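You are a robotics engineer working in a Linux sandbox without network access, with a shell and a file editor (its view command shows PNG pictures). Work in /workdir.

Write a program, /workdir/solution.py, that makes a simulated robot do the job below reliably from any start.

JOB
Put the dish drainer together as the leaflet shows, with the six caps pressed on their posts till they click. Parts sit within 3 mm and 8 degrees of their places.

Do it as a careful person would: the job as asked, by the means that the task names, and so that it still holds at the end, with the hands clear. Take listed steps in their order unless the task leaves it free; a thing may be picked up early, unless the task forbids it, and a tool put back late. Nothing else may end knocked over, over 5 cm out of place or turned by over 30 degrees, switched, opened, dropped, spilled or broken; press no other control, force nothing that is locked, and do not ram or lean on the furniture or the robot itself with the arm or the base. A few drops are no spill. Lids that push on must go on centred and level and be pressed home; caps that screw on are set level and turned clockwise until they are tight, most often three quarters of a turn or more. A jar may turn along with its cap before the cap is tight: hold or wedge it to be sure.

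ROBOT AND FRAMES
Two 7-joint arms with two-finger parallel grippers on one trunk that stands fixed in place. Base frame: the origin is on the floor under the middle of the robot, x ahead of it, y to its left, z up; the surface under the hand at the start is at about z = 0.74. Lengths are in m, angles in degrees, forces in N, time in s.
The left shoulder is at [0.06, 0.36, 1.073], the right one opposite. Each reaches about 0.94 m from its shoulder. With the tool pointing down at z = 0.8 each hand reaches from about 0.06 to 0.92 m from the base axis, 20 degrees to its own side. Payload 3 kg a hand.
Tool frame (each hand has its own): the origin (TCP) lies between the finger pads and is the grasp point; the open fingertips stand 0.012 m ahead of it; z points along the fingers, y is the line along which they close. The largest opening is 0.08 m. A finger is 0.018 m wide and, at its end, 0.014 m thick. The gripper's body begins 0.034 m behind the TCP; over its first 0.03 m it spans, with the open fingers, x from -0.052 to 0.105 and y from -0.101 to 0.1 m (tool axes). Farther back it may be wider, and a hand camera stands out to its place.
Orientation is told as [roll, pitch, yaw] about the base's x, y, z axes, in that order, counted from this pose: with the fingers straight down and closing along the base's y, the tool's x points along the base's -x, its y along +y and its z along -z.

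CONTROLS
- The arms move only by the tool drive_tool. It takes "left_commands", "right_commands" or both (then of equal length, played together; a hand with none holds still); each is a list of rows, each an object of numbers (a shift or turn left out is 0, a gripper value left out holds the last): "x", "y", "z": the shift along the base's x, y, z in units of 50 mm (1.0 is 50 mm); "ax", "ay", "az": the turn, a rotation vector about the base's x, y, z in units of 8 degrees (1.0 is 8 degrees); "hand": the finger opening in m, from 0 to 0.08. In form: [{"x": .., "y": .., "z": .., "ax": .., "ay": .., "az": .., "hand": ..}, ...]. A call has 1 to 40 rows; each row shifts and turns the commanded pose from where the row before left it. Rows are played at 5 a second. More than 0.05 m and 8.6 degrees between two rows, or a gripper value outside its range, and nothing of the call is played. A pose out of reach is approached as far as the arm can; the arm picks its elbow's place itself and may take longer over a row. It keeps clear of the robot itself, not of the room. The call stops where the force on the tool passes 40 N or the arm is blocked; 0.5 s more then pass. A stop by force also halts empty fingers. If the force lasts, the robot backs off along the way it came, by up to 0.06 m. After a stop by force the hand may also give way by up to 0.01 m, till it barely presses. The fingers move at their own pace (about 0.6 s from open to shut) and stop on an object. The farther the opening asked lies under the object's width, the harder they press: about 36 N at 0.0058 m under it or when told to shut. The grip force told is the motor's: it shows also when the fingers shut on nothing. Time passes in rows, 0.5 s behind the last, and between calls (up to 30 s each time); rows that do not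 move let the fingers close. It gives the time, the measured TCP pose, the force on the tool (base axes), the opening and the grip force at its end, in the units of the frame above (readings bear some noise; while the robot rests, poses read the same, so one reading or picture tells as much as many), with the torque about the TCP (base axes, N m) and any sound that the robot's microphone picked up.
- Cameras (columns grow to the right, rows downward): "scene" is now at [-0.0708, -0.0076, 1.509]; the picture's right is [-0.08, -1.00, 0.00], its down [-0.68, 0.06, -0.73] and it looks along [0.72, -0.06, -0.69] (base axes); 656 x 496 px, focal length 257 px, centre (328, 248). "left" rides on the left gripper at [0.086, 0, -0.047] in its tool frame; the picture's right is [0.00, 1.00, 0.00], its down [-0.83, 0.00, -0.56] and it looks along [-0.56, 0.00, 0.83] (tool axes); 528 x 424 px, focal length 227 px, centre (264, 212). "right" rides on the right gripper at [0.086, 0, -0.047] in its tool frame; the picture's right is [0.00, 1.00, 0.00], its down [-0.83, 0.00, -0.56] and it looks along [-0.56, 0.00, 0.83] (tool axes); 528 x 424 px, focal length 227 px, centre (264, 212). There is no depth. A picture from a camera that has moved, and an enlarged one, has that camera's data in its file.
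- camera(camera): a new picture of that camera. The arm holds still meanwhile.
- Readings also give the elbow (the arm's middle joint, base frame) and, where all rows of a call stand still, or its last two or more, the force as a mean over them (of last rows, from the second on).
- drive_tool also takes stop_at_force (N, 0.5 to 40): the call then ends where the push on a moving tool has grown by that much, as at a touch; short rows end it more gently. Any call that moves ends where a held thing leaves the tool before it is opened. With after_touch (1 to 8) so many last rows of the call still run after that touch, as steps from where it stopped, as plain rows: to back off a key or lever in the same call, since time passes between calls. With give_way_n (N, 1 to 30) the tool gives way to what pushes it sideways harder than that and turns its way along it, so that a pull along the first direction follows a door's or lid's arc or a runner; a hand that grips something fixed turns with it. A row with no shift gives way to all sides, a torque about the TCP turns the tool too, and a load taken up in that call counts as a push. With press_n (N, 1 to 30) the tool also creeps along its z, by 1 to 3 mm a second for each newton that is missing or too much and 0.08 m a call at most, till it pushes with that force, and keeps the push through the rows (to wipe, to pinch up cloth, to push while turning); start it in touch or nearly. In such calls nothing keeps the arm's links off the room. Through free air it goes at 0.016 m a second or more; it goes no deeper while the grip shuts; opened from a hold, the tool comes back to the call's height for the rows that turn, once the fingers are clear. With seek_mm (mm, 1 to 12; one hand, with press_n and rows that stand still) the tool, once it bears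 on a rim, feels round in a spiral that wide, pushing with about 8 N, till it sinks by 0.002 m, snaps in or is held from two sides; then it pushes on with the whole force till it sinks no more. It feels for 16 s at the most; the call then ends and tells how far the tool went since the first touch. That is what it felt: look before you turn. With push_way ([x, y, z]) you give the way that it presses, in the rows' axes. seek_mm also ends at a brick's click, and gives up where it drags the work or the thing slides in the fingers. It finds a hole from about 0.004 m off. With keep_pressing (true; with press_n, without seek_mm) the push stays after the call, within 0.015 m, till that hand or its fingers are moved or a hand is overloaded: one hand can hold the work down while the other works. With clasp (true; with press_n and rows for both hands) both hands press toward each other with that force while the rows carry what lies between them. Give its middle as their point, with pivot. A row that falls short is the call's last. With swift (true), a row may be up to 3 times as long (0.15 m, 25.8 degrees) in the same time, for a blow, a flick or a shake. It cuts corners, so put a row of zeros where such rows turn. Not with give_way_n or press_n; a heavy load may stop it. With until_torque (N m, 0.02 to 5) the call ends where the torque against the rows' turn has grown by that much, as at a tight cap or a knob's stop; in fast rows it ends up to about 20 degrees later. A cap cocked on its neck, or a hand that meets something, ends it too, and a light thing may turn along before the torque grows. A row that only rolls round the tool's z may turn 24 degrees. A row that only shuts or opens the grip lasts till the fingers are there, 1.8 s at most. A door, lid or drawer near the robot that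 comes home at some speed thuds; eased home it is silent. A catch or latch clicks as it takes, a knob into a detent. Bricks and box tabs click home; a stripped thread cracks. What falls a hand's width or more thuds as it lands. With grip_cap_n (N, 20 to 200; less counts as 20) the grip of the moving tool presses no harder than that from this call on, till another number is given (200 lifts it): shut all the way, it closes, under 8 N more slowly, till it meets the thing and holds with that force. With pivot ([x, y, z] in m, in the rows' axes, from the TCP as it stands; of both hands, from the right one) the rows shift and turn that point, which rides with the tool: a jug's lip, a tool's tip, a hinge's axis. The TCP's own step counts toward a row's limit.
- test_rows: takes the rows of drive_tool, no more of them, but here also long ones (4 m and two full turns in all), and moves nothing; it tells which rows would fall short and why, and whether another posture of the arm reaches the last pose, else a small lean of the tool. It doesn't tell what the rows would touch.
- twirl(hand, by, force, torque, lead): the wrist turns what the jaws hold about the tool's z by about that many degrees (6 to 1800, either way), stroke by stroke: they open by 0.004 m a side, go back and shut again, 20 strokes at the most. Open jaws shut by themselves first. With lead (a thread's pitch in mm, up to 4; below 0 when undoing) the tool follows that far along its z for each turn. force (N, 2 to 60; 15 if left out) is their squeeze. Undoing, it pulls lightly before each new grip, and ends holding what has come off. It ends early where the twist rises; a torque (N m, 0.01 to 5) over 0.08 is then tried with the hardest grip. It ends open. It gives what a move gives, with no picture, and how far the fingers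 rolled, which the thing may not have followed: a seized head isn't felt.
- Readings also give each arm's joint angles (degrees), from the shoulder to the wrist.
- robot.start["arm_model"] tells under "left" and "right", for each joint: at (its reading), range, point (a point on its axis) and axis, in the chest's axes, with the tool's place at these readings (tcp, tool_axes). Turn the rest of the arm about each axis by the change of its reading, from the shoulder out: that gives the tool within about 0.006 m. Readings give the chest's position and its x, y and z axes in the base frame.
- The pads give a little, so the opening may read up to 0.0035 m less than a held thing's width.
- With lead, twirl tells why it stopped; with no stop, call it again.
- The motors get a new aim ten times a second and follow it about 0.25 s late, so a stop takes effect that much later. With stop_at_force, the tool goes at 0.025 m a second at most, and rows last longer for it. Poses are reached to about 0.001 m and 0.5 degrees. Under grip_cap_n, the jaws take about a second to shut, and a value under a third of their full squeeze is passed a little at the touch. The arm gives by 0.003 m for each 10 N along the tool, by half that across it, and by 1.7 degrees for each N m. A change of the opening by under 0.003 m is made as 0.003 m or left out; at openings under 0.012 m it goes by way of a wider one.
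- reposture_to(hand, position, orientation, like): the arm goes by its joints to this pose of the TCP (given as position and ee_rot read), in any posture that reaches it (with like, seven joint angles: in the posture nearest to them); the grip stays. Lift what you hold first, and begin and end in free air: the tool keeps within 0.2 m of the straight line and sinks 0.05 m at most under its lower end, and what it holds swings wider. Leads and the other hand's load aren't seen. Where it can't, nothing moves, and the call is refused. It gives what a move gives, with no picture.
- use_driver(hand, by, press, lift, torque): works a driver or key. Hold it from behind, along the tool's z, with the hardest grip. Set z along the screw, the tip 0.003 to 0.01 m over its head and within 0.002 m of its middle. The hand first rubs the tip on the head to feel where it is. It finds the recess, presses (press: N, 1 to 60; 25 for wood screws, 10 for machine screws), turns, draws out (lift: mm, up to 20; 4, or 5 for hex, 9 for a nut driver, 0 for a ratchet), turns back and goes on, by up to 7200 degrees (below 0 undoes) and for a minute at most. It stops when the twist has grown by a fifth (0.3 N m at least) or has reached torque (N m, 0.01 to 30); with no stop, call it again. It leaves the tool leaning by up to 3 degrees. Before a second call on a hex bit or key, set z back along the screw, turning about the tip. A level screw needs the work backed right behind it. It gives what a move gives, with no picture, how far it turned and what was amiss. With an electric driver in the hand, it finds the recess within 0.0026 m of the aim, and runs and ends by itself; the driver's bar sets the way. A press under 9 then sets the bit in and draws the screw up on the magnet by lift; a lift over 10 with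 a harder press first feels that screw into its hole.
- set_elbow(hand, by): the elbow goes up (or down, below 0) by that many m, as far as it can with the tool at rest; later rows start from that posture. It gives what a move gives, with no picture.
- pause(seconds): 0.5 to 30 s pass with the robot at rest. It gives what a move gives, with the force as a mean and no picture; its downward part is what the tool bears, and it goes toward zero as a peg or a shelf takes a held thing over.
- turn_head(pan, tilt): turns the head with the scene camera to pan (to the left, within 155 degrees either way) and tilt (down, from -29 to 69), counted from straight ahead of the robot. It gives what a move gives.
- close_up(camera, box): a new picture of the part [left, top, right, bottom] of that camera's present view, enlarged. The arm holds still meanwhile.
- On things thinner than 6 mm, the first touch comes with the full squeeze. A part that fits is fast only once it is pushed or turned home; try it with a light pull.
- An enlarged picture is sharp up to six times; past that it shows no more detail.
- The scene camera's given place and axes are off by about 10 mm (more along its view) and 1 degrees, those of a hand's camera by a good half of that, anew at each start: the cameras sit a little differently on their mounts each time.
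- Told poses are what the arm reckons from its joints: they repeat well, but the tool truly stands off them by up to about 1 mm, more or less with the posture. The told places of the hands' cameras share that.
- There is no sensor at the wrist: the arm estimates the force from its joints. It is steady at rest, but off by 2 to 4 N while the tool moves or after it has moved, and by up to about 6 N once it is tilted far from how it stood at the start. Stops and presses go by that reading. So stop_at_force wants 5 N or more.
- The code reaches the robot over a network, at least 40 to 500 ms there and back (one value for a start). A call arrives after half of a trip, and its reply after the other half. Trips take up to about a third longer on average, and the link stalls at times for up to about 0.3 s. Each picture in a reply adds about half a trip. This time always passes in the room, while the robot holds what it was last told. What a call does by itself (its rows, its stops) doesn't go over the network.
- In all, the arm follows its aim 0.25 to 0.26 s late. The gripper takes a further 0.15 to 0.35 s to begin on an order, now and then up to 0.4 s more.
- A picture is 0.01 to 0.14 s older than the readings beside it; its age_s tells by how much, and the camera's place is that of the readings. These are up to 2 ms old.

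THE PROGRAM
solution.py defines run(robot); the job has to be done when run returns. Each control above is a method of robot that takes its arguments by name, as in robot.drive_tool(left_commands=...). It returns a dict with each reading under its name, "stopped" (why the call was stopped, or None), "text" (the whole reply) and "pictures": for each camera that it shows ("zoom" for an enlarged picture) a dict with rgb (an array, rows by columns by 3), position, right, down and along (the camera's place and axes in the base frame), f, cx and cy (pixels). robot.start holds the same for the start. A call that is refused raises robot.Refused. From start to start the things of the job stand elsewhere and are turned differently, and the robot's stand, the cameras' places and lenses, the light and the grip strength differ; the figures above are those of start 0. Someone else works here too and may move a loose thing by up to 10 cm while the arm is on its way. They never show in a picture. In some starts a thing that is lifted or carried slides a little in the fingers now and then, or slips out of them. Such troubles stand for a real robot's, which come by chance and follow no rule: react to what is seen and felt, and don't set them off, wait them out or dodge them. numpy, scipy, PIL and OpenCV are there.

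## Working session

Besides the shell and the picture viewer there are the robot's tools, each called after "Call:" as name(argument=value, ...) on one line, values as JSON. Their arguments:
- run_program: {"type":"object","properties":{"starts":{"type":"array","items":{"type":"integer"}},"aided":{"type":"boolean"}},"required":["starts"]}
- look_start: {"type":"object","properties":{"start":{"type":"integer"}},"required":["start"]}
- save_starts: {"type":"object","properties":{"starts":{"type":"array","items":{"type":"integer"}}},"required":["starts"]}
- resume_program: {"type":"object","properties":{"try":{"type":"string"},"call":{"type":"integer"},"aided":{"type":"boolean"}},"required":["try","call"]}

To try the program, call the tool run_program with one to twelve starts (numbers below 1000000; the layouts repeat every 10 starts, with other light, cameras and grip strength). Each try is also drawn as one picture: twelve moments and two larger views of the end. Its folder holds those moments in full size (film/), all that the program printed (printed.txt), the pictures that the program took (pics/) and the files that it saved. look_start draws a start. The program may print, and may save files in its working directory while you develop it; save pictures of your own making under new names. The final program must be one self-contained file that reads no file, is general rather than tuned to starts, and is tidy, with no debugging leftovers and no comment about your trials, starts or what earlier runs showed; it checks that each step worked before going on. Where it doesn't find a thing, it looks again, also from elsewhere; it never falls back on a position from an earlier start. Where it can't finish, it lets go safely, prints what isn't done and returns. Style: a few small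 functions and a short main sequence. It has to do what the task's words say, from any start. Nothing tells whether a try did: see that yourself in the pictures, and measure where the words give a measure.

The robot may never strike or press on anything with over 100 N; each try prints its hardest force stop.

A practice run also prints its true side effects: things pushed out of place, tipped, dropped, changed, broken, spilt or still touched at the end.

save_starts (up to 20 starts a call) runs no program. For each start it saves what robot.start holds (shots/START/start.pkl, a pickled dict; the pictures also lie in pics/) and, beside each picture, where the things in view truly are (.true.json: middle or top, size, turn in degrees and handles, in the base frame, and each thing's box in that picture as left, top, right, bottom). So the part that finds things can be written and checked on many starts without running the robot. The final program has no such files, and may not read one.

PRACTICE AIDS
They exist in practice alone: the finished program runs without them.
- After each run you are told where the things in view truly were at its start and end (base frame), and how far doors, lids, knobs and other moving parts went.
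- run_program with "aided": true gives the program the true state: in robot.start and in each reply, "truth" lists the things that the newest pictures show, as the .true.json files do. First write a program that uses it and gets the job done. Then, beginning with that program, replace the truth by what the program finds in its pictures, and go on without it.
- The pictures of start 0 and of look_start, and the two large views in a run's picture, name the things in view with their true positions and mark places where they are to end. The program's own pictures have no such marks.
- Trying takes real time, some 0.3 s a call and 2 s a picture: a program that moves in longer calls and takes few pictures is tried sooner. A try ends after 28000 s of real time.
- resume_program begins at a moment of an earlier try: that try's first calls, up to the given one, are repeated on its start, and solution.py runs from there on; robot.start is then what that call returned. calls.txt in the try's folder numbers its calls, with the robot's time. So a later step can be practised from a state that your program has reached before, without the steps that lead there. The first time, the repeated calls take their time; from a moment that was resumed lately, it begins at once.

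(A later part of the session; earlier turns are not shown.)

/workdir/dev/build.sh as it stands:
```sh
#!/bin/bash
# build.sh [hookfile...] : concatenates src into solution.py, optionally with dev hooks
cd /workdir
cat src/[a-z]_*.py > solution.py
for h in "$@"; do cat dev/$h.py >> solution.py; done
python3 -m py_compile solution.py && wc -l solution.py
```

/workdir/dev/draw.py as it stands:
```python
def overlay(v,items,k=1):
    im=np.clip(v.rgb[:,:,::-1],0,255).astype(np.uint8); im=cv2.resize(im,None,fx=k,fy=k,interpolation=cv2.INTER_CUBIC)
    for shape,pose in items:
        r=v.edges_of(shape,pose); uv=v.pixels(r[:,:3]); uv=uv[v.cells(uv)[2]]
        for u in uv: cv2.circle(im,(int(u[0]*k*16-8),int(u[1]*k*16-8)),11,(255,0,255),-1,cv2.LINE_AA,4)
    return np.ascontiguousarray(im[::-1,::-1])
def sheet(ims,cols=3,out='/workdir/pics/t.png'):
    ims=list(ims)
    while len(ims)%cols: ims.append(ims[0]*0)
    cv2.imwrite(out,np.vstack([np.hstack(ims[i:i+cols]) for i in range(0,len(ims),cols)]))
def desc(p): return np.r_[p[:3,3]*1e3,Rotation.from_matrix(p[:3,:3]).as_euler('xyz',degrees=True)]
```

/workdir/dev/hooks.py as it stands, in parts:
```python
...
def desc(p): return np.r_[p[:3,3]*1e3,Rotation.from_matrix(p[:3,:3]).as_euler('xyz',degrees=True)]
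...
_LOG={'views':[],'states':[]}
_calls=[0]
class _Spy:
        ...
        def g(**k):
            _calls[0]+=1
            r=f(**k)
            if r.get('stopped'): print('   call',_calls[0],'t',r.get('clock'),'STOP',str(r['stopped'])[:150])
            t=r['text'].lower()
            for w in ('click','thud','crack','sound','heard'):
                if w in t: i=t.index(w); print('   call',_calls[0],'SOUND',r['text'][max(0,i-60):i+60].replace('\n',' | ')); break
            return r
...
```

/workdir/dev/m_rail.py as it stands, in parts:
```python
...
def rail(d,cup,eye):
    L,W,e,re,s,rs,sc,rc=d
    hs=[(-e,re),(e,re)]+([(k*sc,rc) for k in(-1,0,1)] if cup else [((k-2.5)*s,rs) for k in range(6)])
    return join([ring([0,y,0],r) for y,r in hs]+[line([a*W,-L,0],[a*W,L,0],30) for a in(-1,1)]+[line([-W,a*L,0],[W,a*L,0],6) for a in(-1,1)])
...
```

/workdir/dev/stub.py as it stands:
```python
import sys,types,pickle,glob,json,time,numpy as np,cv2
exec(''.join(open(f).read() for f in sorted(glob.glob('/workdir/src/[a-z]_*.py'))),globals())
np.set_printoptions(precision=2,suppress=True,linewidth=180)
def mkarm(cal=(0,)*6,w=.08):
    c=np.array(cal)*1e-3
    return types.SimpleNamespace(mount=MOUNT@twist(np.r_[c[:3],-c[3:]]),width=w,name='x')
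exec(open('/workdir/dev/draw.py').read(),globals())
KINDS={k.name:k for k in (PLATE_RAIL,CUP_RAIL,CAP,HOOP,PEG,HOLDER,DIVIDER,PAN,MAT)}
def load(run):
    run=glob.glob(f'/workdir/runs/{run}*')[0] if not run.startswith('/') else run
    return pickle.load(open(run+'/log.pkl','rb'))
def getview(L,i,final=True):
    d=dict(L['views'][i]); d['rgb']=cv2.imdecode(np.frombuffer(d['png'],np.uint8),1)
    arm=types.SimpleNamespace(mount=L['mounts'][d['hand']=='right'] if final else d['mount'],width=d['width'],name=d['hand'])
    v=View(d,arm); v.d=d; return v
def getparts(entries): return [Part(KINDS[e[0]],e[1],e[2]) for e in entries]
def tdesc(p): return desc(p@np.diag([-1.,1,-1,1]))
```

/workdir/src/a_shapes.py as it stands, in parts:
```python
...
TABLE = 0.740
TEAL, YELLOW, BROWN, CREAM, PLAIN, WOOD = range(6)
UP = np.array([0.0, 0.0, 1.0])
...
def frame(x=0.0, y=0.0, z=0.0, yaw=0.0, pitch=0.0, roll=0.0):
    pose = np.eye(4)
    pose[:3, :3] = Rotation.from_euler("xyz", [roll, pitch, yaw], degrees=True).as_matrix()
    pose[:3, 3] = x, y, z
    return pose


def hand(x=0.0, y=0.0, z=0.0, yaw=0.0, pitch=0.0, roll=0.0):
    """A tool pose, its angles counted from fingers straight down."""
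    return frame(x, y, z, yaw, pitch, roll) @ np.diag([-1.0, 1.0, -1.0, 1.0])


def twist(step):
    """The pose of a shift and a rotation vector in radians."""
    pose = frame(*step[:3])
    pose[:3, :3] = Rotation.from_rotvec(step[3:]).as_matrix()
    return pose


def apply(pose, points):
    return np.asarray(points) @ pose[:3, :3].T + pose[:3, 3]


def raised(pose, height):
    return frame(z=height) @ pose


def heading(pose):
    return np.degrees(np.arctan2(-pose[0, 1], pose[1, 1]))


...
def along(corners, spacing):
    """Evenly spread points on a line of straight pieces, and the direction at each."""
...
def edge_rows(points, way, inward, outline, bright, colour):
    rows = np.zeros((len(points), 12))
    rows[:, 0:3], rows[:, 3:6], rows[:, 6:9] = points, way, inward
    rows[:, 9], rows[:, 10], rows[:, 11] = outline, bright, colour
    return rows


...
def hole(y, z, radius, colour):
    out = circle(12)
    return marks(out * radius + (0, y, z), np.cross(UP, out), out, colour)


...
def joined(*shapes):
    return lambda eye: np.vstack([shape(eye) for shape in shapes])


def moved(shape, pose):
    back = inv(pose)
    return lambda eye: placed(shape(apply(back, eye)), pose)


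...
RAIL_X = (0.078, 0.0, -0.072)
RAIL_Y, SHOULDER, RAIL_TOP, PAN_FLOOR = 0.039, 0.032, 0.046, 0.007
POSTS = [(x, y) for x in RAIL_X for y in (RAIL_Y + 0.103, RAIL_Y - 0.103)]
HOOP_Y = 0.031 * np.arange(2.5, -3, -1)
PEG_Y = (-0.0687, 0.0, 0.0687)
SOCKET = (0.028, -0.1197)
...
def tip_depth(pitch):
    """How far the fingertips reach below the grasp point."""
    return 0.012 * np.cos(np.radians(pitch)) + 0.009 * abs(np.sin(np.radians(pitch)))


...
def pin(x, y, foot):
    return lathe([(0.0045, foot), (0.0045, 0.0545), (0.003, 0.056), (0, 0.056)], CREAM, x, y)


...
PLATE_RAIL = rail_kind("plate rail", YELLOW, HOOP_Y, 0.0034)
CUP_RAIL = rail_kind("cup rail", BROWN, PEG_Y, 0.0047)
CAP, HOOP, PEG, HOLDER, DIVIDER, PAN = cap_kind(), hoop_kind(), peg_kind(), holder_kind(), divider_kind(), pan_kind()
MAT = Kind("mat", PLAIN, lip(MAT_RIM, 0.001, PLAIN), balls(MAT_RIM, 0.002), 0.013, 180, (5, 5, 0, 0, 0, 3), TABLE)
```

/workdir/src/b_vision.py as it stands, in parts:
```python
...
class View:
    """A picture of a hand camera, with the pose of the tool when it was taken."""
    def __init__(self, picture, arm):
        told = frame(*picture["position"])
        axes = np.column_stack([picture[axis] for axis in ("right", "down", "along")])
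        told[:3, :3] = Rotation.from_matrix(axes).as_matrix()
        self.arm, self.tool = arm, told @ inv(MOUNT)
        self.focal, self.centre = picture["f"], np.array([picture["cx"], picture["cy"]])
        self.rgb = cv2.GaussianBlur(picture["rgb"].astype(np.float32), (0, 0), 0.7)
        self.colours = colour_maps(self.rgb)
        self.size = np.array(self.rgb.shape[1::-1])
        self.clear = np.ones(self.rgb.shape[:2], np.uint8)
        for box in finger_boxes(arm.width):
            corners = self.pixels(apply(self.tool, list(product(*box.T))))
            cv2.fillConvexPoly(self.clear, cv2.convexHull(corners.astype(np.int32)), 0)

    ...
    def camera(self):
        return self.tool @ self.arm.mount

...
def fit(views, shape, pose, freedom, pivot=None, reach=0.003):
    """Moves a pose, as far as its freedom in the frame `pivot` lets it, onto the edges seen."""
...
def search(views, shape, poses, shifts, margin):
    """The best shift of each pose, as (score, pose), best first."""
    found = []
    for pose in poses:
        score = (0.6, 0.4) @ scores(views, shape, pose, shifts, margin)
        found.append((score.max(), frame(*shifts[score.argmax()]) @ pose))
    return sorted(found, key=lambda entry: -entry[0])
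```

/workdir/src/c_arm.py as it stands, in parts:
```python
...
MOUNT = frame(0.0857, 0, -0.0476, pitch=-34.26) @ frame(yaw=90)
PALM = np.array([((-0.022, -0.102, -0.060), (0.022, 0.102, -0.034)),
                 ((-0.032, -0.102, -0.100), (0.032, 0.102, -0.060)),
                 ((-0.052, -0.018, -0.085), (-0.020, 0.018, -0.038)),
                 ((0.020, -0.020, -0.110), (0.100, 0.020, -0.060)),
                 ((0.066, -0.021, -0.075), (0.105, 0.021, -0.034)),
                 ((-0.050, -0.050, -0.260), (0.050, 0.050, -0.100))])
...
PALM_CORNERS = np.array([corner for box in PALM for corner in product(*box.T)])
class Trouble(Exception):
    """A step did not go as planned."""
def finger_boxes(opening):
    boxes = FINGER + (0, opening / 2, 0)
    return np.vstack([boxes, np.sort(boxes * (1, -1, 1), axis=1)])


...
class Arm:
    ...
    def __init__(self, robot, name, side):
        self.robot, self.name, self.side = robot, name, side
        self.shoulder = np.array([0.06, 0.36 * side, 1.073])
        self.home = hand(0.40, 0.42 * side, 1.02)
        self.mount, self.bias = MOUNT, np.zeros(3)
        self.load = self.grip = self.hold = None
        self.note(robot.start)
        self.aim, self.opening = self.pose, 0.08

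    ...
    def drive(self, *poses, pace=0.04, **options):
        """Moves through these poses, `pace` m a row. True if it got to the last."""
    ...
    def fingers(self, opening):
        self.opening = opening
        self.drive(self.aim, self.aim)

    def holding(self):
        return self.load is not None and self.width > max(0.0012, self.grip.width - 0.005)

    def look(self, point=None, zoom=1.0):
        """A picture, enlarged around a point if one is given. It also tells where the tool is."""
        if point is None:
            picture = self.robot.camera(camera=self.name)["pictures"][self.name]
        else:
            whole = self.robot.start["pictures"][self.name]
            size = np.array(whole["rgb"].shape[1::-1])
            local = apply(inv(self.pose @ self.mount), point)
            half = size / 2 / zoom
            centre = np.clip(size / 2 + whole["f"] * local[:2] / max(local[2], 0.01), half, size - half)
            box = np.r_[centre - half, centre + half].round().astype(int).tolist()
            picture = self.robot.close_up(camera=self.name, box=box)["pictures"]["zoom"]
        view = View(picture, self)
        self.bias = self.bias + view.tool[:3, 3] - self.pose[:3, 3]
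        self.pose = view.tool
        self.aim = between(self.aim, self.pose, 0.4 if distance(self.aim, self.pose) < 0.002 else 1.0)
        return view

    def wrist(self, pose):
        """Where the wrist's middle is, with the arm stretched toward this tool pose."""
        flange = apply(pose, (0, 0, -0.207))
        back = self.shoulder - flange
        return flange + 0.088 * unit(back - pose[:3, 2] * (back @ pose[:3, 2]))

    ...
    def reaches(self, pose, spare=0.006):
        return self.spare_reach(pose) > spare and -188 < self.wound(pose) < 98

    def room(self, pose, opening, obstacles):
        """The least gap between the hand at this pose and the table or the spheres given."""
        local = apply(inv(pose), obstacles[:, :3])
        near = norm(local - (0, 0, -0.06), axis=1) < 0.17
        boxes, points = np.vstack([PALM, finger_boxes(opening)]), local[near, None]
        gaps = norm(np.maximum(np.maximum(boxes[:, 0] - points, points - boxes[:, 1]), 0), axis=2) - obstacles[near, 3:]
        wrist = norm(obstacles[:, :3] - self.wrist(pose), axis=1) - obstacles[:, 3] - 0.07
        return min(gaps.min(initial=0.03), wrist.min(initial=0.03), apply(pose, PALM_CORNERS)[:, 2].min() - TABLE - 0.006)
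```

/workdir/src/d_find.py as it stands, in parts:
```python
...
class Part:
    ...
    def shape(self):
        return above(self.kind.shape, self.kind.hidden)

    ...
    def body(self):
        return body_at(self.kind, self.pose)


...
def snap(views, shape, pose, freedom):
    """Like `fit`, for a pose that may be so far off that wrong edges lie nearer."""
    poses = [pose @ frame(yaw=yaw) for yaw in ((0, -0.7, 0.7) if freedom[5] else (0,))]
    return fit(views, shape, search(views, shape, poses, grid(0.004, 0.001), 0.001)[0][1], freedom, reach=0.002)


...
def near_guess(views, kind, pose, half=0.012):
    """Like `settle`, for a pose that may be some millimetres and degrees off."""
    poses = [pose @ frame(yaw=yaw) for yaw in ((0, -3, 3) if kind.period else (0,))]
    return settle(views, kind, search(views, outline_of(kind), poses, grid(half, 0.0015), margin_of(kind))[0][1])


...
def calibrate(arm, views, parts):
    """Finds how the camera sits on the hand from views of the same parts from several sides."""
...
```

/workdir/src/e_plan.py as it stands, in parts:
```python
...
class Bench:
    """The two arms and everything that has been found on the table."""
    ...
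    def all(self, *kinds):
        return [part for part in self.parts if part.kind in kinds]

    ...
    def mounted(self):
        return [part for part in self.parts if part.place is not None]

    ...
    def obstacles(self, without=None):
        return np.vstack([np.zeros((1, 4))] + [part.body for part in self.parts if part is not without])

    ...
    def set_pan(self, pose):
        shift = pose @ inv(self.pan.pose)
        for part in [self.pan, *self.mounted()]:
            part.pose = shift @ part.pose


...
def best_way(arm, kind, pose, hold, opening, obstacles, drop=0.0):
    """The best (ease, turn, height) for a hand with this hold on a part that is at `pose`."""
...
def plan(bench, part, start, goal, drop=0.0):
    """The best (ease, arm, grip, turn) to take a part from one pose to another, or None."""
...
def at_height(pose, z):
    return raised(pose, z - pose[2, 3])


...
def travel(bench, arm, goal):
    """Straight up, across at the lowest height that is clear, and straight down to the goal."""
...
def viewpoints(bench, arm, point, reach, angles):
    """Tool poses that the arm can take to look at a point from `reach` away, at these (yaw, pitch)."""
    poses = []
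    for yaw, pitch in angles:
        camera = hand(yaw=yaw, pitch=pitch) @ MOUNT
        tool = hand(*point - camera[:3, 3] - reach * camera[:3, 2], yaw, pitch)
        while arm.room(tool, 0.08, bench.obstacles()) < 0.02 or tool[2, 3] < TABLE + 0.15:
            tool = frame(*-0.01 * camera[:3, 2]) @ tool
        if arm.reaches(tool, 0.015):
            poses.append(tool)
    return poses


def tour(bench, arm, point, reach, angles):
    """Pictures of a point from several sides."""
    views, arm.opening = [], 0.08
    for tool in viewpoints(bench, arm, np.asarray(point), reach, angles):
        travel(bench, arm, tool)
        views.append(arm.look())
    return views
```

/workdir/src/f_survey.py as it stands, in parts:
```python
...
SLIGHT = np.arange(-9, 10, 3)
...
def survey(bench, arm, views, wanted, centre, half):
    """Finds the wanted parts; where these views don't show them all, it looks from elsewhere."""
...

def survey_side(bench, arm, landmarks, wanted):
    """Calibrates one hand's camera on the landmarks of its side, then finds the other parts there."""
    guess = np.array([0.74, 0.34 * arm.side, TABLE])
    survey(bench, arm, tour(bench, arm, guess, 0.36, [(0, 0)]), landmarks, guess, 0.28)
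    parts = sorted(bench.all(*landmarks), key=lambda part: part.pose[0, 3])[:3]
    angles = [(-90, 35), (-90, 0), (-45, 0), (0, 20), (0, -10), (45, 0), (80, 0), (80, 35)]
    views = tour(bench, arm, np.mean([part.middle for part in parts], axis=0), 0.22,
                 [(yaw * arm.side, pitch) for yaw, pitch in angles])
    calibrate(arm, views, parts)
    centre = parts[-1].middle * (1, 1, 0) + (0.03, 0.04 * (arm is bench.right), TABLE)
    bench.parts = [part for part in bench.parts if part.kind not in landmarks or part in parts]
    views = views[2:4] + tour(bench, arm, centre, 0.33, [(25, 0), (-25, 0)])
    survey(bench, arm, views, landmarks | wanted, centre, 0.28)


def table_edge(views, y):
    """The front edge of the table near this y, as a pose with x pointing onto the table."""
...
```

View /workdir/pics/t.png

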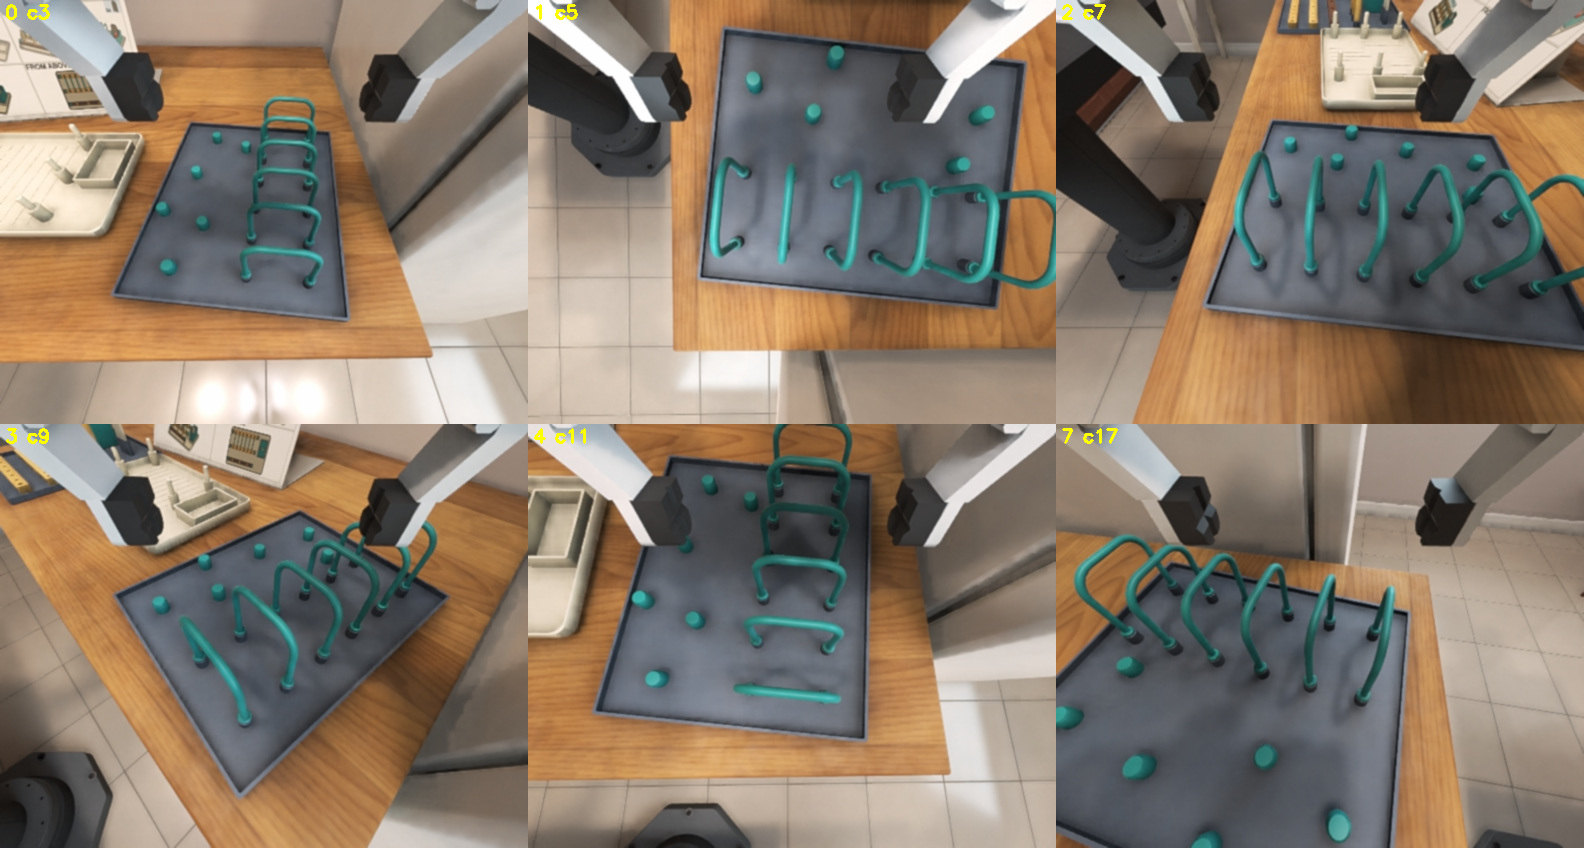

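```bash
cd /workdir; python3 - <<'E'
s=open('src/c_arm.py').read()
s=s.replace('''        self.mount, self.bias = MOUNT, np.zeros(3)
''','''        self.mount, self.bias, self.wall = MOUNT, np.zeros(3), -1.0
''')
a=s.index('    def room(')
s=s[:a]+'''    def room(self, pose, opening, obstacles):
        """The least gap between the hand at this pose and the table, the wall or the spheres given."""
        local = apply(inv(pose), obstacles[:, :3])
        near = norm(local - (0, 0, -0.06), axis=1) < 0.17
        boxes, points = np.vstack([PALM, finger_boxes(opening)]), local[near, None]
        outside = np.maximum(np.maximum(boxes[:, 0] - points, points - boxes[:, 1]), 0)
        wrist, (_, right, low) = self.wrist(pose), apply(pose, PALM_CORNERS).min(0)
        return min((norm(outside, axis=2) - obstacles[near, 3:]).min(initial=0.03),
                   (norm(obstacles[:, :3] - wrist, axis=1) - obstacles[:, 3]).min() - 0.07,
                   low - TABLE - 0.006, right - self.wall, wrist[1] - 0.08 - self.wall)
'''
open('src/c_arm.py','w').write(s)
s=open('src/e_plan.py').read()
s=s.replace('''        while arm.room(tool, 0.08, bench.obstacles()) < 0.02 or tool[2, 3] < TABLE + 0.15:
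            tool = frame(*-0.01 * camera[:3, 2]) @ tool
        if arm.reaches(tool, 0.015):
            poses.append(tool)
    return poses''','''        farther = (frame(*-back * camera[:3, 2]) @ tool for back in np.arange(0, 0.1, 0.01))
        poses += [tool for tool in farther if tool[2, 3] > TABLE + 0.15 and arm.reaches(tool, 0.015)
                  and arm.room(tool, 0.08, bench.obstacles()) > 0.02][:1]
    return poses''')
open('src/e_plan.py','w').write(s)
s=open('src/f_survey.py').read()
a=s.index('def survey_side')
s=s[:a]+'''def table_edge(views, guess):
    """An edge of the table, as a pose on it with x pointing inward."""
    points, way = along([(0, -0.12, 0), (0, 0.12, 0)], 0.008)
    rows = edge_rows(points, way, (1, 0, 0), 1, 0, WOOD)
    shifts = np.outer(np.arange(-0.08, 0.08, 0.002), guess[:3, 0])
    score, pose = search(views, lambda eye: rows, [guess @ frame(yaw=yaw) for yaw in SLIGHT], shifts, 0.004)[0]
    if score < 0.25:
        raise Trouble("the table's edge is not found")
    return pose


def survey_side(bench, arm, landmarks, wanted):
    """Calibrates one hand's camera on the landmarks of its side, then finds the other parts there."""
    guess = np.array([0.72, 0.33 * arm.side, TABLE])
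    views = tour(bench, arm, guess, 0.36, [(0, 0)])
    survey(bench, arm, views, landmarks, guess, 0.28)
    parts = sorted(bench.all(*landmarks), key=lambda part: part.pose[0, 3])[:3]
    middle = np.mean([part.middle for part in parts], axis=0)
    if arm is bench.right:
        arm.wall = table_edge(views, frame(middle[0], middle[1] - 0.2, TABLE, 90))[1, 3] - 0.028
    angles = [(-90, 35), (-90, 0), (-45, 0), (0, 20), (0, -15), (45, 0), (80, 20)]
    views = tour(bench, arm, middle, 0.22, [(yaw * arm.side, pitch) for yaw, pitch in angles])
    calibrate(arm, views, parts)
    bench.parts = [part for part in bench.parts if part.kind not in landmarks or part in parts]
    centre = (middle[0] + 0.08, middle[1] + 0.04 * (arm is bench.right), TABLE)
    views = views[3:4] + tour(bench, arm, centre, 0.33, [(-25, 0), (20, 0)])
    survey(bench, arm, views, landmarks | wanted, centre, 0.26)


def survey_all(bench):
    """Finds every part, and gives the table's front edge."""
    for arm in bench.arms:
        arm.drive(arm.home)
    survey_side(bench, bench.right, {HOOP: 6}, {CAP: 6, MAT: 1})
    survey_side(bench, bench.left, {PLATE_RAIL: 2, CUP_RAIL: 1}, {PEG: 3, HOLDER: 1, DIVIDER: 1, MAT: 2})
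    middle = np.mean([mat.middle for mat in bench.all(MAT)], axis=0)
    survey(bench, bench.left, tour(bench, bench.left, middle, 0.26, [(-40, 0), (0, 0)]), {PAN: 1}, middle, 0.15)
    front = frame(middle[0] - 0.2, middle[1], TABLE)
    return table_edge(tour(bench, bench.left, front[:3, 3], 0.26, [(0, 25)]), front)
'''
open('src/f_survey.py','w').write(s)
E
cat > src/z_run.py <<'E'


def run(robot):
    bench = Bench(robot)
    edge = survey_all(bench)
    print('edge', desc(edge), 'wall', bench.right.wall)
    _LOG['edge'] = edge; _LOG['wall'] = bench.right.wall
E
dev/build.sh hooks
```

```text
1033 solution.py
```

Call:
run_program(starts=[15])

```text
start 15: the program ran to its end; ended at 128 s after 49 calls; force stops 0; side effects: none; picture: runs/011_start15/film.png
truly, at the start (base frame, m): plate rail middle [0.626, 0.426, 0.751], turned -93.0 degrees; plate rail middle [0.68, 0.423, 0.751], turned -93.0 degrees; cup rail middle [0.734, 0.42, 0.751], turned -93.0 degrees; plate hoop middle [0.635, -0.287, 0.791], turned -92.0 degrees; plate hoop middle [0.687, -0.289, 0.791], turned -92.0 degrees; plate hoop middle [0.739, -0.291, 0.791], turned -92.0 degrees; plate hoop middle [0.791, -0.293, 0.791], turned -92.0 degrees; plate hoop middle [0.843, -0.296, 0.791], turned -92.0 degrees; plate hoop middle [0.895, -0.298, 0.791], turned -92.0 degrees; cup peg middle [0.793, 0.417, 0.802], turned -93.0 degrees; cup peg middle [0.79, 0.367, 0.802], turned -93.0 degrees; cup peg middle [0.788, 0.317, 0.802], turned -93.0 degrees; cutlery holder middle [0.857, 0.504, 0.786], turned -125.0 degrees; cutlery divider middle [0.87, 0.358, 0.794], turned -93.0 degrees; post cap middle [0.616, -0.182, 0.752], turned -3.0 degrees; post cap middle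 [0.699, -0.147, 0.752], turned 59.0 degrees
truly, at the end (base frame, m): plate rail middle [0.626, 0.426, 0.751], turned -93.0 degrees; plate rail middle [0.68, 0.423, 0.751], turned -93.0 degrees; cup rail middle [0.734, 0.42, 0.751], turned -93.0 degrees; plate hoop middle [0.635, -0.287, 0.791], turned -92.0 degrees; plate hoop middle [0.687, -0.289, 0.791], turned -92.0 degrees; plate hoop middle [0.739, -0.291, 0.791], turned -92.0 degrees; plate hoop middle [0.791, -0.293, 0.791], turned -92.0 degrees; plate hoop middle [0.843, -0.296, 0.791], turned -92.0 degrees; plate hoop middle [0.895, -0.298, 0.791], turned -92.0 degrees; cup peg middle [0.793, 0.417, 0.802], turned -93.0 degrees; cup peg middle [0.79, 0.367, 0.802], turned -93.0 degrees; cup peg middle [0.788, 0.317, 0.802], turned -93.0 degrees; cutlery holder middle [0.857, 0.504, 0.786], turned -125.0 degrees; cutlery divider middle [0.87, 0.358, 0.794], turned -93.0 degrees; post cap middle [0.616, -0.182, 0.752], turned -3.0 degrees; post cap middle [0.699, -0.147, 0.752], turned 59.0 degrees
cal right [1, 2, 3, 4, 5, 6, 7] [ 0.58  4.5   3.15  0.08 -0.2  -0.66] [0.71 0.69 0.65 0.71 0.74 0.7  0.72]
cal left [11, 12, 13, 14, 15, 16, 17] [ 0.92 -4.48  0.6   0.02 -0.15 -0.59] [0.61 0.37 0.54 0.67 0.74 0.63 0.65]
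edge [542.38  89.72 740.     0.     0.     0.  ] wall -0.5069466173102624
calls 49 views 23 real 204
```

```bash
cd /workdir; python3 - <<'E'
s=open('src/c_arm.py').read()
a=s.index('    def look('); b=s.index('        view = View(picture, self)')
s=s[:a]+'''    def look(self, points=None):
        """A picture, enlarged around the points if any are given. It also tells where the tool is."""
        if points is None:
            picture = self.robot.camera(camera=self.name)["pictures"][self.name]
        else:
            whole = self.robot.start["pictures"][self.name]
            size = np.array(whole["rgb"].shape[1::-1])
            local = apply(inv(self.pose @ self.mount), points[:, :3])
            pixels = np.clip(size / 2 + whole["f"] * local[:, :2] / np.maximum(local[:, 2:], 0.01), 0, size)
            half = size / 2 * np.clip(((np.ptp(pixels, axis=0) + 70) / size).max(), 0.3, 1)
            centre = np.clip((pixels.min(0) + pixels.max(0)) / 2, half, size - half)
            box = np.r_[centre - half, centre + half].round().astype(int).tolist()
            picture = self.robot.close_up(camera=self.name, box=box)["pictures"]["zoom"]
'''+s[b:]
open('src/c_arm.py','w').write(s)
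s=open('src/b_vision.py').read()
s=s.replace('''        for box in finger_boxes(arm.width):
            corners = self.pixels(apply(self.tool, list(product(*box.T))))''','''        for box in finger_boxes(arm.width + 0.002):
            corners = self.pixels(apply(self.tool, np.maximum(list(product(*box.T)), (0.004, -1, -1))))''')
open('src/b_vision.py','w').write(s)
E
cat > src/g_steps.py <<'E'


# ---------------------------------------------------------------- handling one part

@dataclass(eq=False)
class Place:
    kind: Kind
    pose: np.ndarray    # in the pan's frame
    seat: object        # the edges, in the pan's frame, that tell best where it is
    final: bool = True


def drainer(bench):
    """The edges of the pan and of all that is mounted on it, in the pan's frame."""
    back = inv(bench.pan.pose)
    return joined(PAN.shape, *(moved(part.shape, back @ part.pose) for part in bench.mounted()))


def follow_pan(bench, views):
    """Measures the drainer again; it lies loose on the table."""
    pose, sure = snap(views, drainer(bench), bench.pan.pose, PAN.freedom)
    log('  pan', desc(inv(bench.pan.pose) @ pose), round(sure, 2))
    bench.set_pan(pose)


def follow(bench, part, views):
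    """Measures a loose part again, and looks for it nearby if it has gone."""
    before = part.pose
    part.pose, sure = near_guess(views, part.kind, before)
    log('  follow', [v.id for v in views], desc(inv(before) @ part.pose), round(sure, 2))
    if sure < 0.4:
        raise Trouble(f"the {part.kind.name} is not where it was")


def pick(bench, arm, part, grip, turn):
    part.pose = part.pose @ turn
    arm.opening = grip.opening
    travel(bench, arm, raised(part.pose @ grip.pose, 0.05))
    views = [arm.look(part.body)]
    follow(bench, part, views)
    arm.drive(raised(part.pose @ grip.pose, 0.022))
    if not arm.drive(part.pose @ grip.pose, stop_at_force=10):
        raise Trouble(f"the fingers met something at the {part.kind.name}")
    views.append(arm.look(part.body))
    part.pose, sure = fit(views, part.shape, part.pose, part.kind.freedom, reach=0.002)
    offset = inv(arm.pose) @ part.pose @ grip.pose
    log('  grasp', views[-1].id, desc(offset), round(sure, 2))
    arm.fingers(0.0)
    pitch = Rotation.from_matrix(offset[:3, :3]).as_rotvec()[1]
    arm.load, arm.grip = part, grip
    arm.hold = twist([offset[0, 3], 0, offset[2, 3], 0, pitch, 0]) @ inv(grip.pose)
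    log('  width', arm.width)
    if not arm.holding():
        raise Trouble(f"the fingers missed the {part.kind.name}")
    arm.drive(raised(arm.aim, max(part.kind.hidden, 0) + 0.008), pace=0.006)


def sight(bench, arm, place, first):
    """Measures the place and the part in the fingers together; gives the place's pose."""
    part, goal = arm.load, bench.pan.pose @ place.pose
    views = [arm.look()]
    follow_pan(bench, views)
    low = part.kind.body[part.kind.body[:, 2] < 0.02]
    views.append(arm.look(np.vstack([apply(pose, low[:, :3]) for pose in (goal, arm.pose @ arm.hold)])))
    seat, sure = fit(views, place.seat, bench.pan.pose, (1, 1, 0.02, 0, 0, 0.1), goal, 0.0015)
    log('  seat', [v.id for v in views], desc(inv(bench.pan.pose @ place.pose) @ seat @ place.pose), round(sure, 2))
    tight, sure = fit(views, part.kind.shape, arm.pose @ arm.hold, (0.02, 1, 0.02, 1, 0.05, 1), arm.pose)
    loose, also = fit(views, part.kind.shape, tight, (2, 1, 2, 1, 2, 1), arm.pose)
    log('  hold', desc(inv(arm.pose) @ tight @ inv(arm.hold)), round(sure, 2), 'loose',
        desc(inv(arm.pose) @ loose @ inv(tight) @ arm.pose), round(also, 2))
    arm.hold = inv(arm.pose) @ (loose if also > sure + 0.08 else tight)
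    return seat @ place.pose


def insert(bench, arm, place):
    """Brings the held part over its place and lowers it in, feeling for the hole."""
    kind, grip = arm.load.kind, arm.grip
    way = best_way(arm, kind, bench.pan.pose @ place.pose, arm.hold, grip.width + 0.01, bench.obstacles(arm.load), kind.drop)
    if way is None:
        raise Trouble(f"the {kind.name} can't be put in as it is held")
    _, turn, drop = way
    lead = kind.lead * place.final
    log('  way', round(way[0], 1), drop, tdesc(bench.pan.pose @ place.pose @ turn @ inv(arm.hold)))
    travel(bench, arm, raised(bench.pan.pose @ place.pose @ turn @ inv(arm.hold), lead + 0.008))
    for attempt, shift in enumerate([(0, 0), (0, 0), (0.001, 0), (-0.001, 0), (0, 0.001), (0, -0.001)]):
        if not arm.holding():
            raise Trouble(f"the {kind.name} has slipped out")
        tool = sight(bench, arm, place, attempt == 0) @ frame(*shift) @ turn @ inv(arm.hold)
        log('  correct', desc(inv(raised(tool, lead + 0.008)) @ arm.aim))
        arm.drive(raised(tool, lead + 0.004))
        arm.drive(raised(tool, drop - 0.001), pace=0.002 if lead < 0.03 else 0.004, stop_at_force=8)
        short = arm.pose[2, 3] - tool[2, 3] - drop
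        log('  short', round(short * 1e3, 1), (arm.pose[:2, 3] - tool[:2, 3]) * 1e3)
        if short < max(0.002, lead - drop - 0.004):
            return tool
        arm.drive(raised(tool, lead + 0.008), pace=0.006)
    raise Trouble(f"the {kind.name} does not go in")


def release(bench, arm, pose):
    part, top = arm.load, apply(pose, arm.load.kind.body[:, :3])[:, 2].max()
    arm.fingers(min(arm.grip.width + 0.01, 0.08))
    part.pose, arm.load = pose, None
    arm.drive(at_height(arm.aim, max(top + 0.035, arm.aim[2, 3] + 0.03)), pace=0.012)


def inspect(bench, arm, part, place):
    """How high a part stands over its place."""
    views = [arm.look()]
    follow_pan(bench, views)
    views.append(arm.look(part.body))
    goal = bench.pan.pose @ place.pose
    heights = np.outer(np.arange(0, part.kind.lead + 0.001, 0.001), UP)
    pose = search(views, part.shape, [goal], heights, 0.001)[0][1]
    part.pose, sure = fit(views, part.shape, pose, (0.05, 0.05, 2, 1, 1, 1), reach=0.002)
    log('  inspect', [v.id for v in views], desc(inv(goal) @ part.pose), round(sure, 2))
    return part.pose[2, 3] - goal[2, 3]


def move(bench, part, way, place):
    _, arm, grip, turn = way
    log(part.kind.name, arm.name, 'call', _calls[0], 'ease', round(way[0], 1), tdesc(part.pose @ turn @ grip.pose))
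    pick(bench, arm, part, grip, turn)
    tool = insert(bench, arm, place)
    if part.kind is CAP and place.final:
        for depth in np.arange(0.001, 0.012, 0.001):
            arm.drive(raised(arm.aim, -0.001))
            log('   press', round((arm.pose[2, 3] - tool[2, 3]) * 1e3, 1), arm.text[arm.text.index(arm.name + '_ft'):][:42].split('\n')[0])
            if 'click' in arm.text:
                break
    release(bench, arm, bench.pan.pose @ place.pose)
    inspect(bench, arm, part, place)
    if place.final:
        part.place = place.pose


def draw_forward(bench, rail):
    """Slides a rail away from the tall parts behind it, under the fingertips."""
    arm, obstacles = bench.left, bench.obstacles(rail)
    rail.pose = rail.pose @ frame(yaw=180 * (abs(heading(rail.pose)) > 90))
    touches = [hand(0, y, 0.014 + tip_depth(pitch), 0, pitch) for pitch in (-20, -12, 0) for y in (0, 0.012, 0.025)]
    touch = max(touches, key=lambda touch: arm.room(rail.pose @ touch, 0.06, obstacles))
    log('draw', tdesc(touch), arm.room(rail.pose @ touch, 0.06, obstacles))
    arm.opening = 0.06
    travel(bench, arm, raised(rail.pose @ touch, 0.04))
    follow(bench, rail, [arm.look()])
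    arm.drive(raised(rail.pose @ touch, 0.005))
    arm.drive(raised(rail.pose @ touch, -0.004), pace=0.001, stop_at_force=6)
    log('  touch', desc(inv(rail.pose @ touch) @ arm.pose))
    arm.drive(raised(arm.aim, -0.0015))
    start = arm.aim
    arm.drive(frame(*-0.07 * rail.pose[:3, 0]) @ start, pace=0.006)
    log(arm.text[arm.text.index(arm.name + '_ft'):][:42].split('\n')[0])
    rail.pose = frame(*arm.aim[:2, 3] - start[:2, 3]) @ rail.pose
    arm.drive(raised(arm.aim, 0.06))
    follow(bench, rail, [arm.look()])


def mount(bench, place):
    for _ in range(4):
        parts = sorted(bench.loose(place.kind), key=lambda part: part.pose[0, 3])
        goal = bench.pan.pose @ place.pose
        ways = [(plan(bench, part, part.pose, goal, place.kind.drop), part) for part in parts]
        ways = [(way, part) for way, part in ways if way]
        if ways:
            way, part = max(ways, key=lambda entry: entry[0][0])
            if way[0] > -4 or place.kind not in (PLATE_RAIL, CUP_RAIL):
                return move(bench, part, way, place)
        if place.kind in (PLATE_RAIL, CUP_RAIL):
            draw_forward(bench, parts[0])
        elif place.kind is CAP:
            ways = [(plan(bench, part, part.pose, bench.pan.pose @ RELAY.pose), part) for part in parts]
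            way, part = max([(way, part) for way, part in ways if way], key=lambda entry: entry[0][0])
            move(bench, part, way, RELAY)
        else:
            break
    raise Trouble(f"no way to put the {place.kind.name} in")


def pull_pan(bench, edge):
    """Draws the pan to the table's front, where both arms reach all of it."""
    arm, pan = bench.left, bench.pan
    hook = hand(-0.091, 0.005, 0.011 + tip_depth(-15), 0, -15)
    goal = frame(edge[0, 3] + 0.09, pan.pose[1, 3], pan.pose[2, 3], heading(pan.pose))
    arm.opening = 0.05
    travel(bench, arm, raised(pan.pose @ frame(0.008) @ hook, 0.05))
    follow_pan(bench, [arm.look()])
    arm.drive(raised(pan.pose @ frame(0.008) @ hook, 0.015))
    if not arm.drive(pan.pose @ frame(0.008) @ hook, stop_at_force=10):
        raise Trouble("the fingers met something in the pan")
    arm.drive(goal @ hook, pace=0.008)
    arm.drive(goal @ frame(0.006) @ hook, raised(goal @ frame(0.006) @ hook, 0.06), pace=0.015)
    pan.pose = goal
    pan.pose, sure = near_guess(tour(bench, arm, pan.middle, 0.24, [(-30, 10)]), PAN, goal)
    log('pulled', desc(inv(goal) @ pan.pose), sure)


def places():
    """All places, in the leaflet's order."""
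    rails = [Place(kind, frame(x, RAIL_Y, SHOULDER), PAN.shape) for kind, x in zip((PLATE_RAIL, PLATE_RAIL, CUP_RAIL), RAIL_X)]
    rear, middle, front = (moved(place.kind.shape, place.pose) for place in rails)
    return [*rails,
            *(Place(CAP, frame(x, y, RAIL_TOP), pin(x, y, RAIL_TOP)) for x, y in POSTS),
            *(Place(HOOP, frame(RAIL_X[0] / 2, RAIL_Y + y, RAIL_TOP - 0.012), joined(rear, middle)) for y in HOOP_Y),
            *(Place(PEG, frame(RAIL_X[2], RAIL_Y + y, RAIL_TOP - 0.012), front) for y in PEG_Y),
            Place(HOLDER, frame(*SOCKET, PAN_FLOOR), PAN.shape),
            Place(DIVIDER, frame(*SOCKET, PAN_FLOOR + 0.003), moved(HOLDER.shape, frame(*SOCKET, PAN_FLOOR)))]


RELAY = Place(CAP, frame(RAIL_X[2], RAIL_Y - 0.034, RAIL_TOP), moved(CUP_RAIL.shape, frame(RAIL_X[2], RAIL_Y, SHOULDER)), False)
E
cat > src/z_run.py <<'E'


def run(robot):
    bench = Bench(robot)
    if not restore(bench):
        pull_pan(bench, survey_all(bench))
    for place in places()[len(bench.mounted()):]:
        checkpoint(bench)
        mount(bench, place)
E
cat >> dev/hooks.py <<'E'
def log(*a): print(*a)
_RESUME=None
def checkpoint(bench):
    _LOG['states'].append(dict(call=_calls[0],parts=[(p.kind.name,p.pose.tolist(),None if p.place is None else p.place.tolist()) for p in bench.parts],
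        arms=[dict(mount=a.mount.tolist(),bias=a.bias.tolist(),aim=a.aim.tolist(),wall=float(a.wall),opening=float(a.opening)) for a in bench.arms]))
def restore(bench):
    if _RESUME is None: return False
    K={k.name:k for k in (PLATE_RAIL,CUP_RAIL,CAP,HOOP,PEG,HOLDER,DIVIDER,PAN,MAT)}
    bench.parts=[Part(K[n],np.array(p),None if q is None else np.array(q)) for n,p,q in _RESUME['parts']]
    for a,d in zip(bench.arms,_RESUME['arms']):
        for k,v in d.items(): setattr(a,k,np.array(v) if isinstance(v,list) else v)
    bench.left.robot.start.setdefault('pictures',{})
    for h in ('left','right'): bench.left.robot.start['pictures'][h]=dict(f=226.8,rgb=np.zeros((424,528,3)))
    _calls[0]=_RESUME['call']
    return True
E
cat > dev/resume.py <<'E'
# resume.py RUN n : writes dev/state.py (a hook) for the checkpoint with n parts mounted
import sys,pickle,glob
L=pickle.load(open(glob.glob(f'/workdir/runs/{sys.argv[1]}*')[0]+'/log.pkl','rb'))
s=[s for s in L['states'] if sum(p[2] is not None for p in s['parts'])==int(sys.argv[2])][0]
open('/workdir/dev/state.py','w').write('_RESUME='+repr(s)+'\n'); print('call',s['call'])
E
cat > dev/t6.py <<'E'
exec(open('/workdir/dev/stub.py').read())
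def mkbench(L):
    st=pickle.load(open('shots/0/start.pkl','rb')); b=Bench(types.SimpleNamespace(start=st)); b.parts=getparts(L['parts']); b.right.wall=L.get('wall',-.65); return b
for r in sys.argv[1].split(','):
    L=load(r); b=mkbench(L)
    if r=='009_start0': b.pan.pose[1,3]=-.063
    if r=='009_start1': b.right.wall=-.71
    b.pan.pose[0,3]=.542+float(sys.argv[2])
    for pl in places():
        t=time.time(); goal=b.pan.pose@pl.pose
        ways=[(plan(b,p,p.pose,goal,pl.kind.drop),p) for p in b.loose(pl.kind)]; n=sum(w is not None for w,p in ways)
        if n:
            w,p=max([x for x in ways if x[0]],key=lambda e:e[0][0]); _,arm,g,turn=w
            w2=best_way(arm,pl.kind,goal,inv(g.pose),g.width+.01,b.obstacles(p),pl.kind.drop)
            print(pl.kind.name,n,'/',len(ways),round(w[0],1),arm.name,tdesc(p.pose@turn@g.pose).round(),tdesc(goal@w2[1]@g.pose).round(),round(w2[2],3),round(time.time()-t,1))
        else: p=ways[0][1]; print(pl.kind.name,'NONE',desc(p.pose).round())
        p.pose=goal; p.place=pl.pose
E
python3 dev/t6.py 009_start0,009_start1,011_start15 .09
```

```text
plate rail 1 / 2 -3.6 left [669. 309. 761.   0. -10. -88.] [710.  14. 787.   0. -10. -90.] 0.0 0.2
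plate rail NONE [616. 270. 745.  -0.  -0.   2.]
cup rail NONE [724. 273. 746.   0.  -0.   2.]
cap 6 / 6 -3.3 right [ 797. -307.  759.    0.   -6.  -60.] [710.  79. 801.  -0.  -6.  90.] 0.0 3.9
cap 5 / 5 -3.3 right [ 641. -349.  760.    0.   -6.  -60.] [ 710. -127.  801.   -0.   -6.   90.] 0.0 5.3
cap 4 / 4 -5.4 right [ 792. -354.  761.    0.  -18.  -90.] [632.  79. 802.  -0. -18.  90.] 0.0 3.8
cap 3 / 3 -8.7 right [ 664. -549.  757.   -0.   12.   75.] [ 632. -127.  802.   -0.   12.   90.] 0.0 3.0
cap 2 / 2 -8.8 right [ 734. -263.  759.   -0.    6.   90.] [560.  79. 801.  -0.   6.  90.] 0.0 1.7
cap 1 / 1 -14.5 right [ 883. -358.  761.   -0.   30.  120.] [ 560. -127.  803.   -0.   30.   90.] 0.0 0.5
hoop 6 / 6 -1.3 right [ 783. -444.  834.   -0.    0.   86.] [671.  54. 862.   0.  -0.   0.] 0.0 3.2
hoop 5 / 5 -5.8 right [ 732. -441.  834.    0.   -0.   87.] [671.  23. 862.   0.  -0.   0.] 0.0 2.7
hoop 4 / 4 -5.8 right [ 628. -435.  834.    0.    0.   86.] [671.  -8. 862.   0.  -0.   0.] 0.0 2.8
hoop 3 / 3 -5.7 right [ 680. -438.  834.    0.    0.   86.] [671. -39. 862.   0.  -0.   0.] 0.0 1.6
hoop 2 / 2 -6.5 right [ 836. -447.  833.   -0.    0.   86.] [671. -70. 862.   0.  -0.   0.] 0.0 0.9
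hoop 1 / 1 -10.5 right [ 887. -451.  833.   14.   -0.  -93.] [ 671. -101.  862.   14.   -0.    0.] 0.0 0.4
peg 3 / 3 -0.1 left [786. 174. 844.   0.   0. -30.] [560. -93. 871.   0.  -0. -45.] 0.0 4.6
peg 2 / 2 -0.1 left [785. 224. 845.  -0.  -0. -30.] [560. -24. 871.   0.  -0. -45.] 0.0 3.3
peg 1 / 1 -0.1 left [784. 274. 845.   0.  -0. -15.] [560.  45. 871.   0.  -0. -45.] 0.0 1.2
holder 1 / 1 -6.3 left [849. 309. 824.   0.  -0.   2.] [ 618. -183.  825.    0.    0.  -90.] 0.012 0.7
divider 1 / 1 -6.5 left [866. 221. 827.   0. -14.   2.] [ 660. -183.  831.    0.  -14.    0.] 0.02 0.3
plate rail 1 / 2 -3.6 left [681. 254. 761.   0. -10. -90.] [710. -36. 789.   0. -10. -90.] 0.0 0.2
plate rail NONE [627. 216. 745.  -0.  -0.  -0.]
cup rail NONE [735. 216. 745.   0.  -0.  -0.]
cap 5 / 6 -1.6 right [ 676. -371.  759.    0.   -0.   30.] [710.  29. 802.  -0.   0.  90.] 0.0 6.6
cap 4 / 5 -3.8 right [ 841. -350.  760.    0.   -6.  -60.] [ 710. -177.  803.   -0.   -6.   90.] 0.0 6.1
cap 3 / 4 -3.9 right [ 602. -291.  755.   -0.    0.   90.] [632.  29. 802.  -0.   0.  90.] 0.0 4.3
cap 2 / 3 -10.1 right [ 799. -331.  760.   -0.   12.   90.] [ 632. -177.  804.   -0.   12.   90.] 0.0 2.9
cap 1 / 2 -10.6 right [ 780. -432.  762.   -0.   36.   90.] [560.  30. 805.  -0.  36.  90.] 0.0 1.7
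cap NONE [ 789. -584.  744.   -0.   -0.   -0.]
hoop 6 / 6 -1.3 right [ 629. -518.  834.   -0.   -0.  -88.] [671.   4. 864.  -0.  -0.  -0.] 0.0 3.1
hoop 5 / 5 -5.7 right [ 681. -516.  834.    0.   -0.  -88.] [671. -27. 864.  -0.  -0.  -0.] 0.0 3.0
hoop 4 / 4 -5.7 right [ 733. -514.  834.    0.    0.  -88.] [671. -58. 864.  -0.  -0.  -0.] 0.0 2.3
hoop 3 / 3 -5.7 right [ 785. -512.  834.    0.    0.  -88.] [671. -89. 864.  -0.  -0.  -0.] 0.0 1.8
hoop 2 / 2 -7.4 right [ 837. -510.  834.    7.    0.  -88.] [ 671. -120.  864.    7.   -0.   -0.] 0.0 1.1
hoop 1 / 1 -11.4 right [ 889. -509.  834.   14.   -7.  -89.] [ 671. -151.  864.   14.   -7.   -2.] 0.0 0.4
peg 3 / 3 -0.3 left [794. 165. 844.  -0.   0. -45.] [ 560. -142.  873.    0.   -0.  -60.] 0.0 4.2
peg 2 / 2 -0.1 left [794. 215. 844.  -0.   0. -15.] [560. -73. 873.   0.  -0. -45.] 0.0 3.1
peg 1 / 1 -0.3 left [794. 115. 844.  -0.   0. -30.] [560.  -5. 873.   0.  -0. -45.] 0.0 1.5
holder 1 / 1 -9.3 left [828. 308. 828.   0. -21. -87.] [ 660. -232.  831.   -0.  -21.   -0.] 0.012 0.4
divider 1 / 1 -9.5 left [875. 160. 826.  -0. -27.   2.] [ 660. -232.  833.   -0.  -28.   -0.] 0.03 0.2
plate rail 1 / 2 -3.9 left [682. 460. 761.   0. -10. -93.] [710. 164. 790.   0. -10. -90.] 0.0 0.3
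plate rail NONE [626. 425. 745.  -0.  -0.  -3.]
cup rail NONE [734. 420. 746.  -0.  -0.  -3.]
cap 6 / 6 -5.0 left [ 697. -146.  762.    0.  -12.  -30.] [710. 229. 805.   0. -12. -90.] 0.0 6.5
cap 5 / 5 -2.7 right [ 804. -164.  760.    0.    0.  -60.] [710.  23. 803.  -0.   0.  90.] 0.0 5.9
cap 4 / 4 -7.4 left [ 615. -183.  763.    0.   24. -180.] [632. 229. 806.   0.  24. -90.] 0.0 3.5
cap 3 / 3 -4.8 right [ 816. -123.  759.   -0.    0.   90.] [632.  23. 803.  -0.   0.  90.] 0.0 2.6
cap 2 / 2 -12.2 right [ 753. -109.  763.   -0.   18.   90.] [560. 229. 805.   0.  18. 135.] 0.0 1.6
cap 1 / 1 -11.6 right [ 813. -221.  763.   -0.   36.  105.] [560.  23. 806.  -0.  36.  90.] 0.0 0.5
hoop 6 / 6 -4.8 right [ 635. -287.  835.    7.  -13.   86.] [671. 204. 865.   7. -14.  -2.] 0.0 1.8
hoop 5 / 5 -8.8 right [ 791. -292.  834.    7.   -6.   87.] [671. 173. 865.   7.  -7.  -1.] 0.0 1.7
hoop 4 / 4 -7.5 right [ 739. -291.  834.    0.    0.   88.] [671. 142. 865.  -0.  -0.   0.] 0.0 1.5
hoop 3 / 3 -5.7 right [ 687. -289.  835.    0.    1.   88.] [671. 111. 865.  -0.  -0.   0.] 0.0 1.3
hoop 2 / 2 -7.2 right [ 843. -294.  835.   -0.    1.   88.] [671.  80. 865.  -0.  -0.   0.] 0.0 0.8
hoop 1 / 1 -11.3 right [ 896. -296.  834.   14.   -0.  -92.] [671.  49. 865.  14.  -0.   0.] 0.0 0.3
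peg 3 / 3 -0.5 left [792. 366. 843.   1.   0. -45.] [560.  57. 874.  -0.  -0. -45.] 0.0 3.9
peg 2 / 2 -0.2 left [790. 315. 843.   0.  -2. -15.] [560. 126. 874.  -0.  -0. -30.] 0.0 3.1
peg 1 / 1 -0.2 left [794. 417. 844.   1.  -1.  -0.] [560. 195. 874.  -0.  -0. -30.] 0.0 1.6
holder 1 / 1 -4.9 left [ 823.  528.  824.    0.    7. -125.] [617. -33. 828.   0.   7. -90.] 0.0 0.6
divider 1 / 1 -5.7 left [872. 356. 826.  -0. -13.  -4.] [660. -33. 834.  -0. -14.   0.] 0.02 0.4
```

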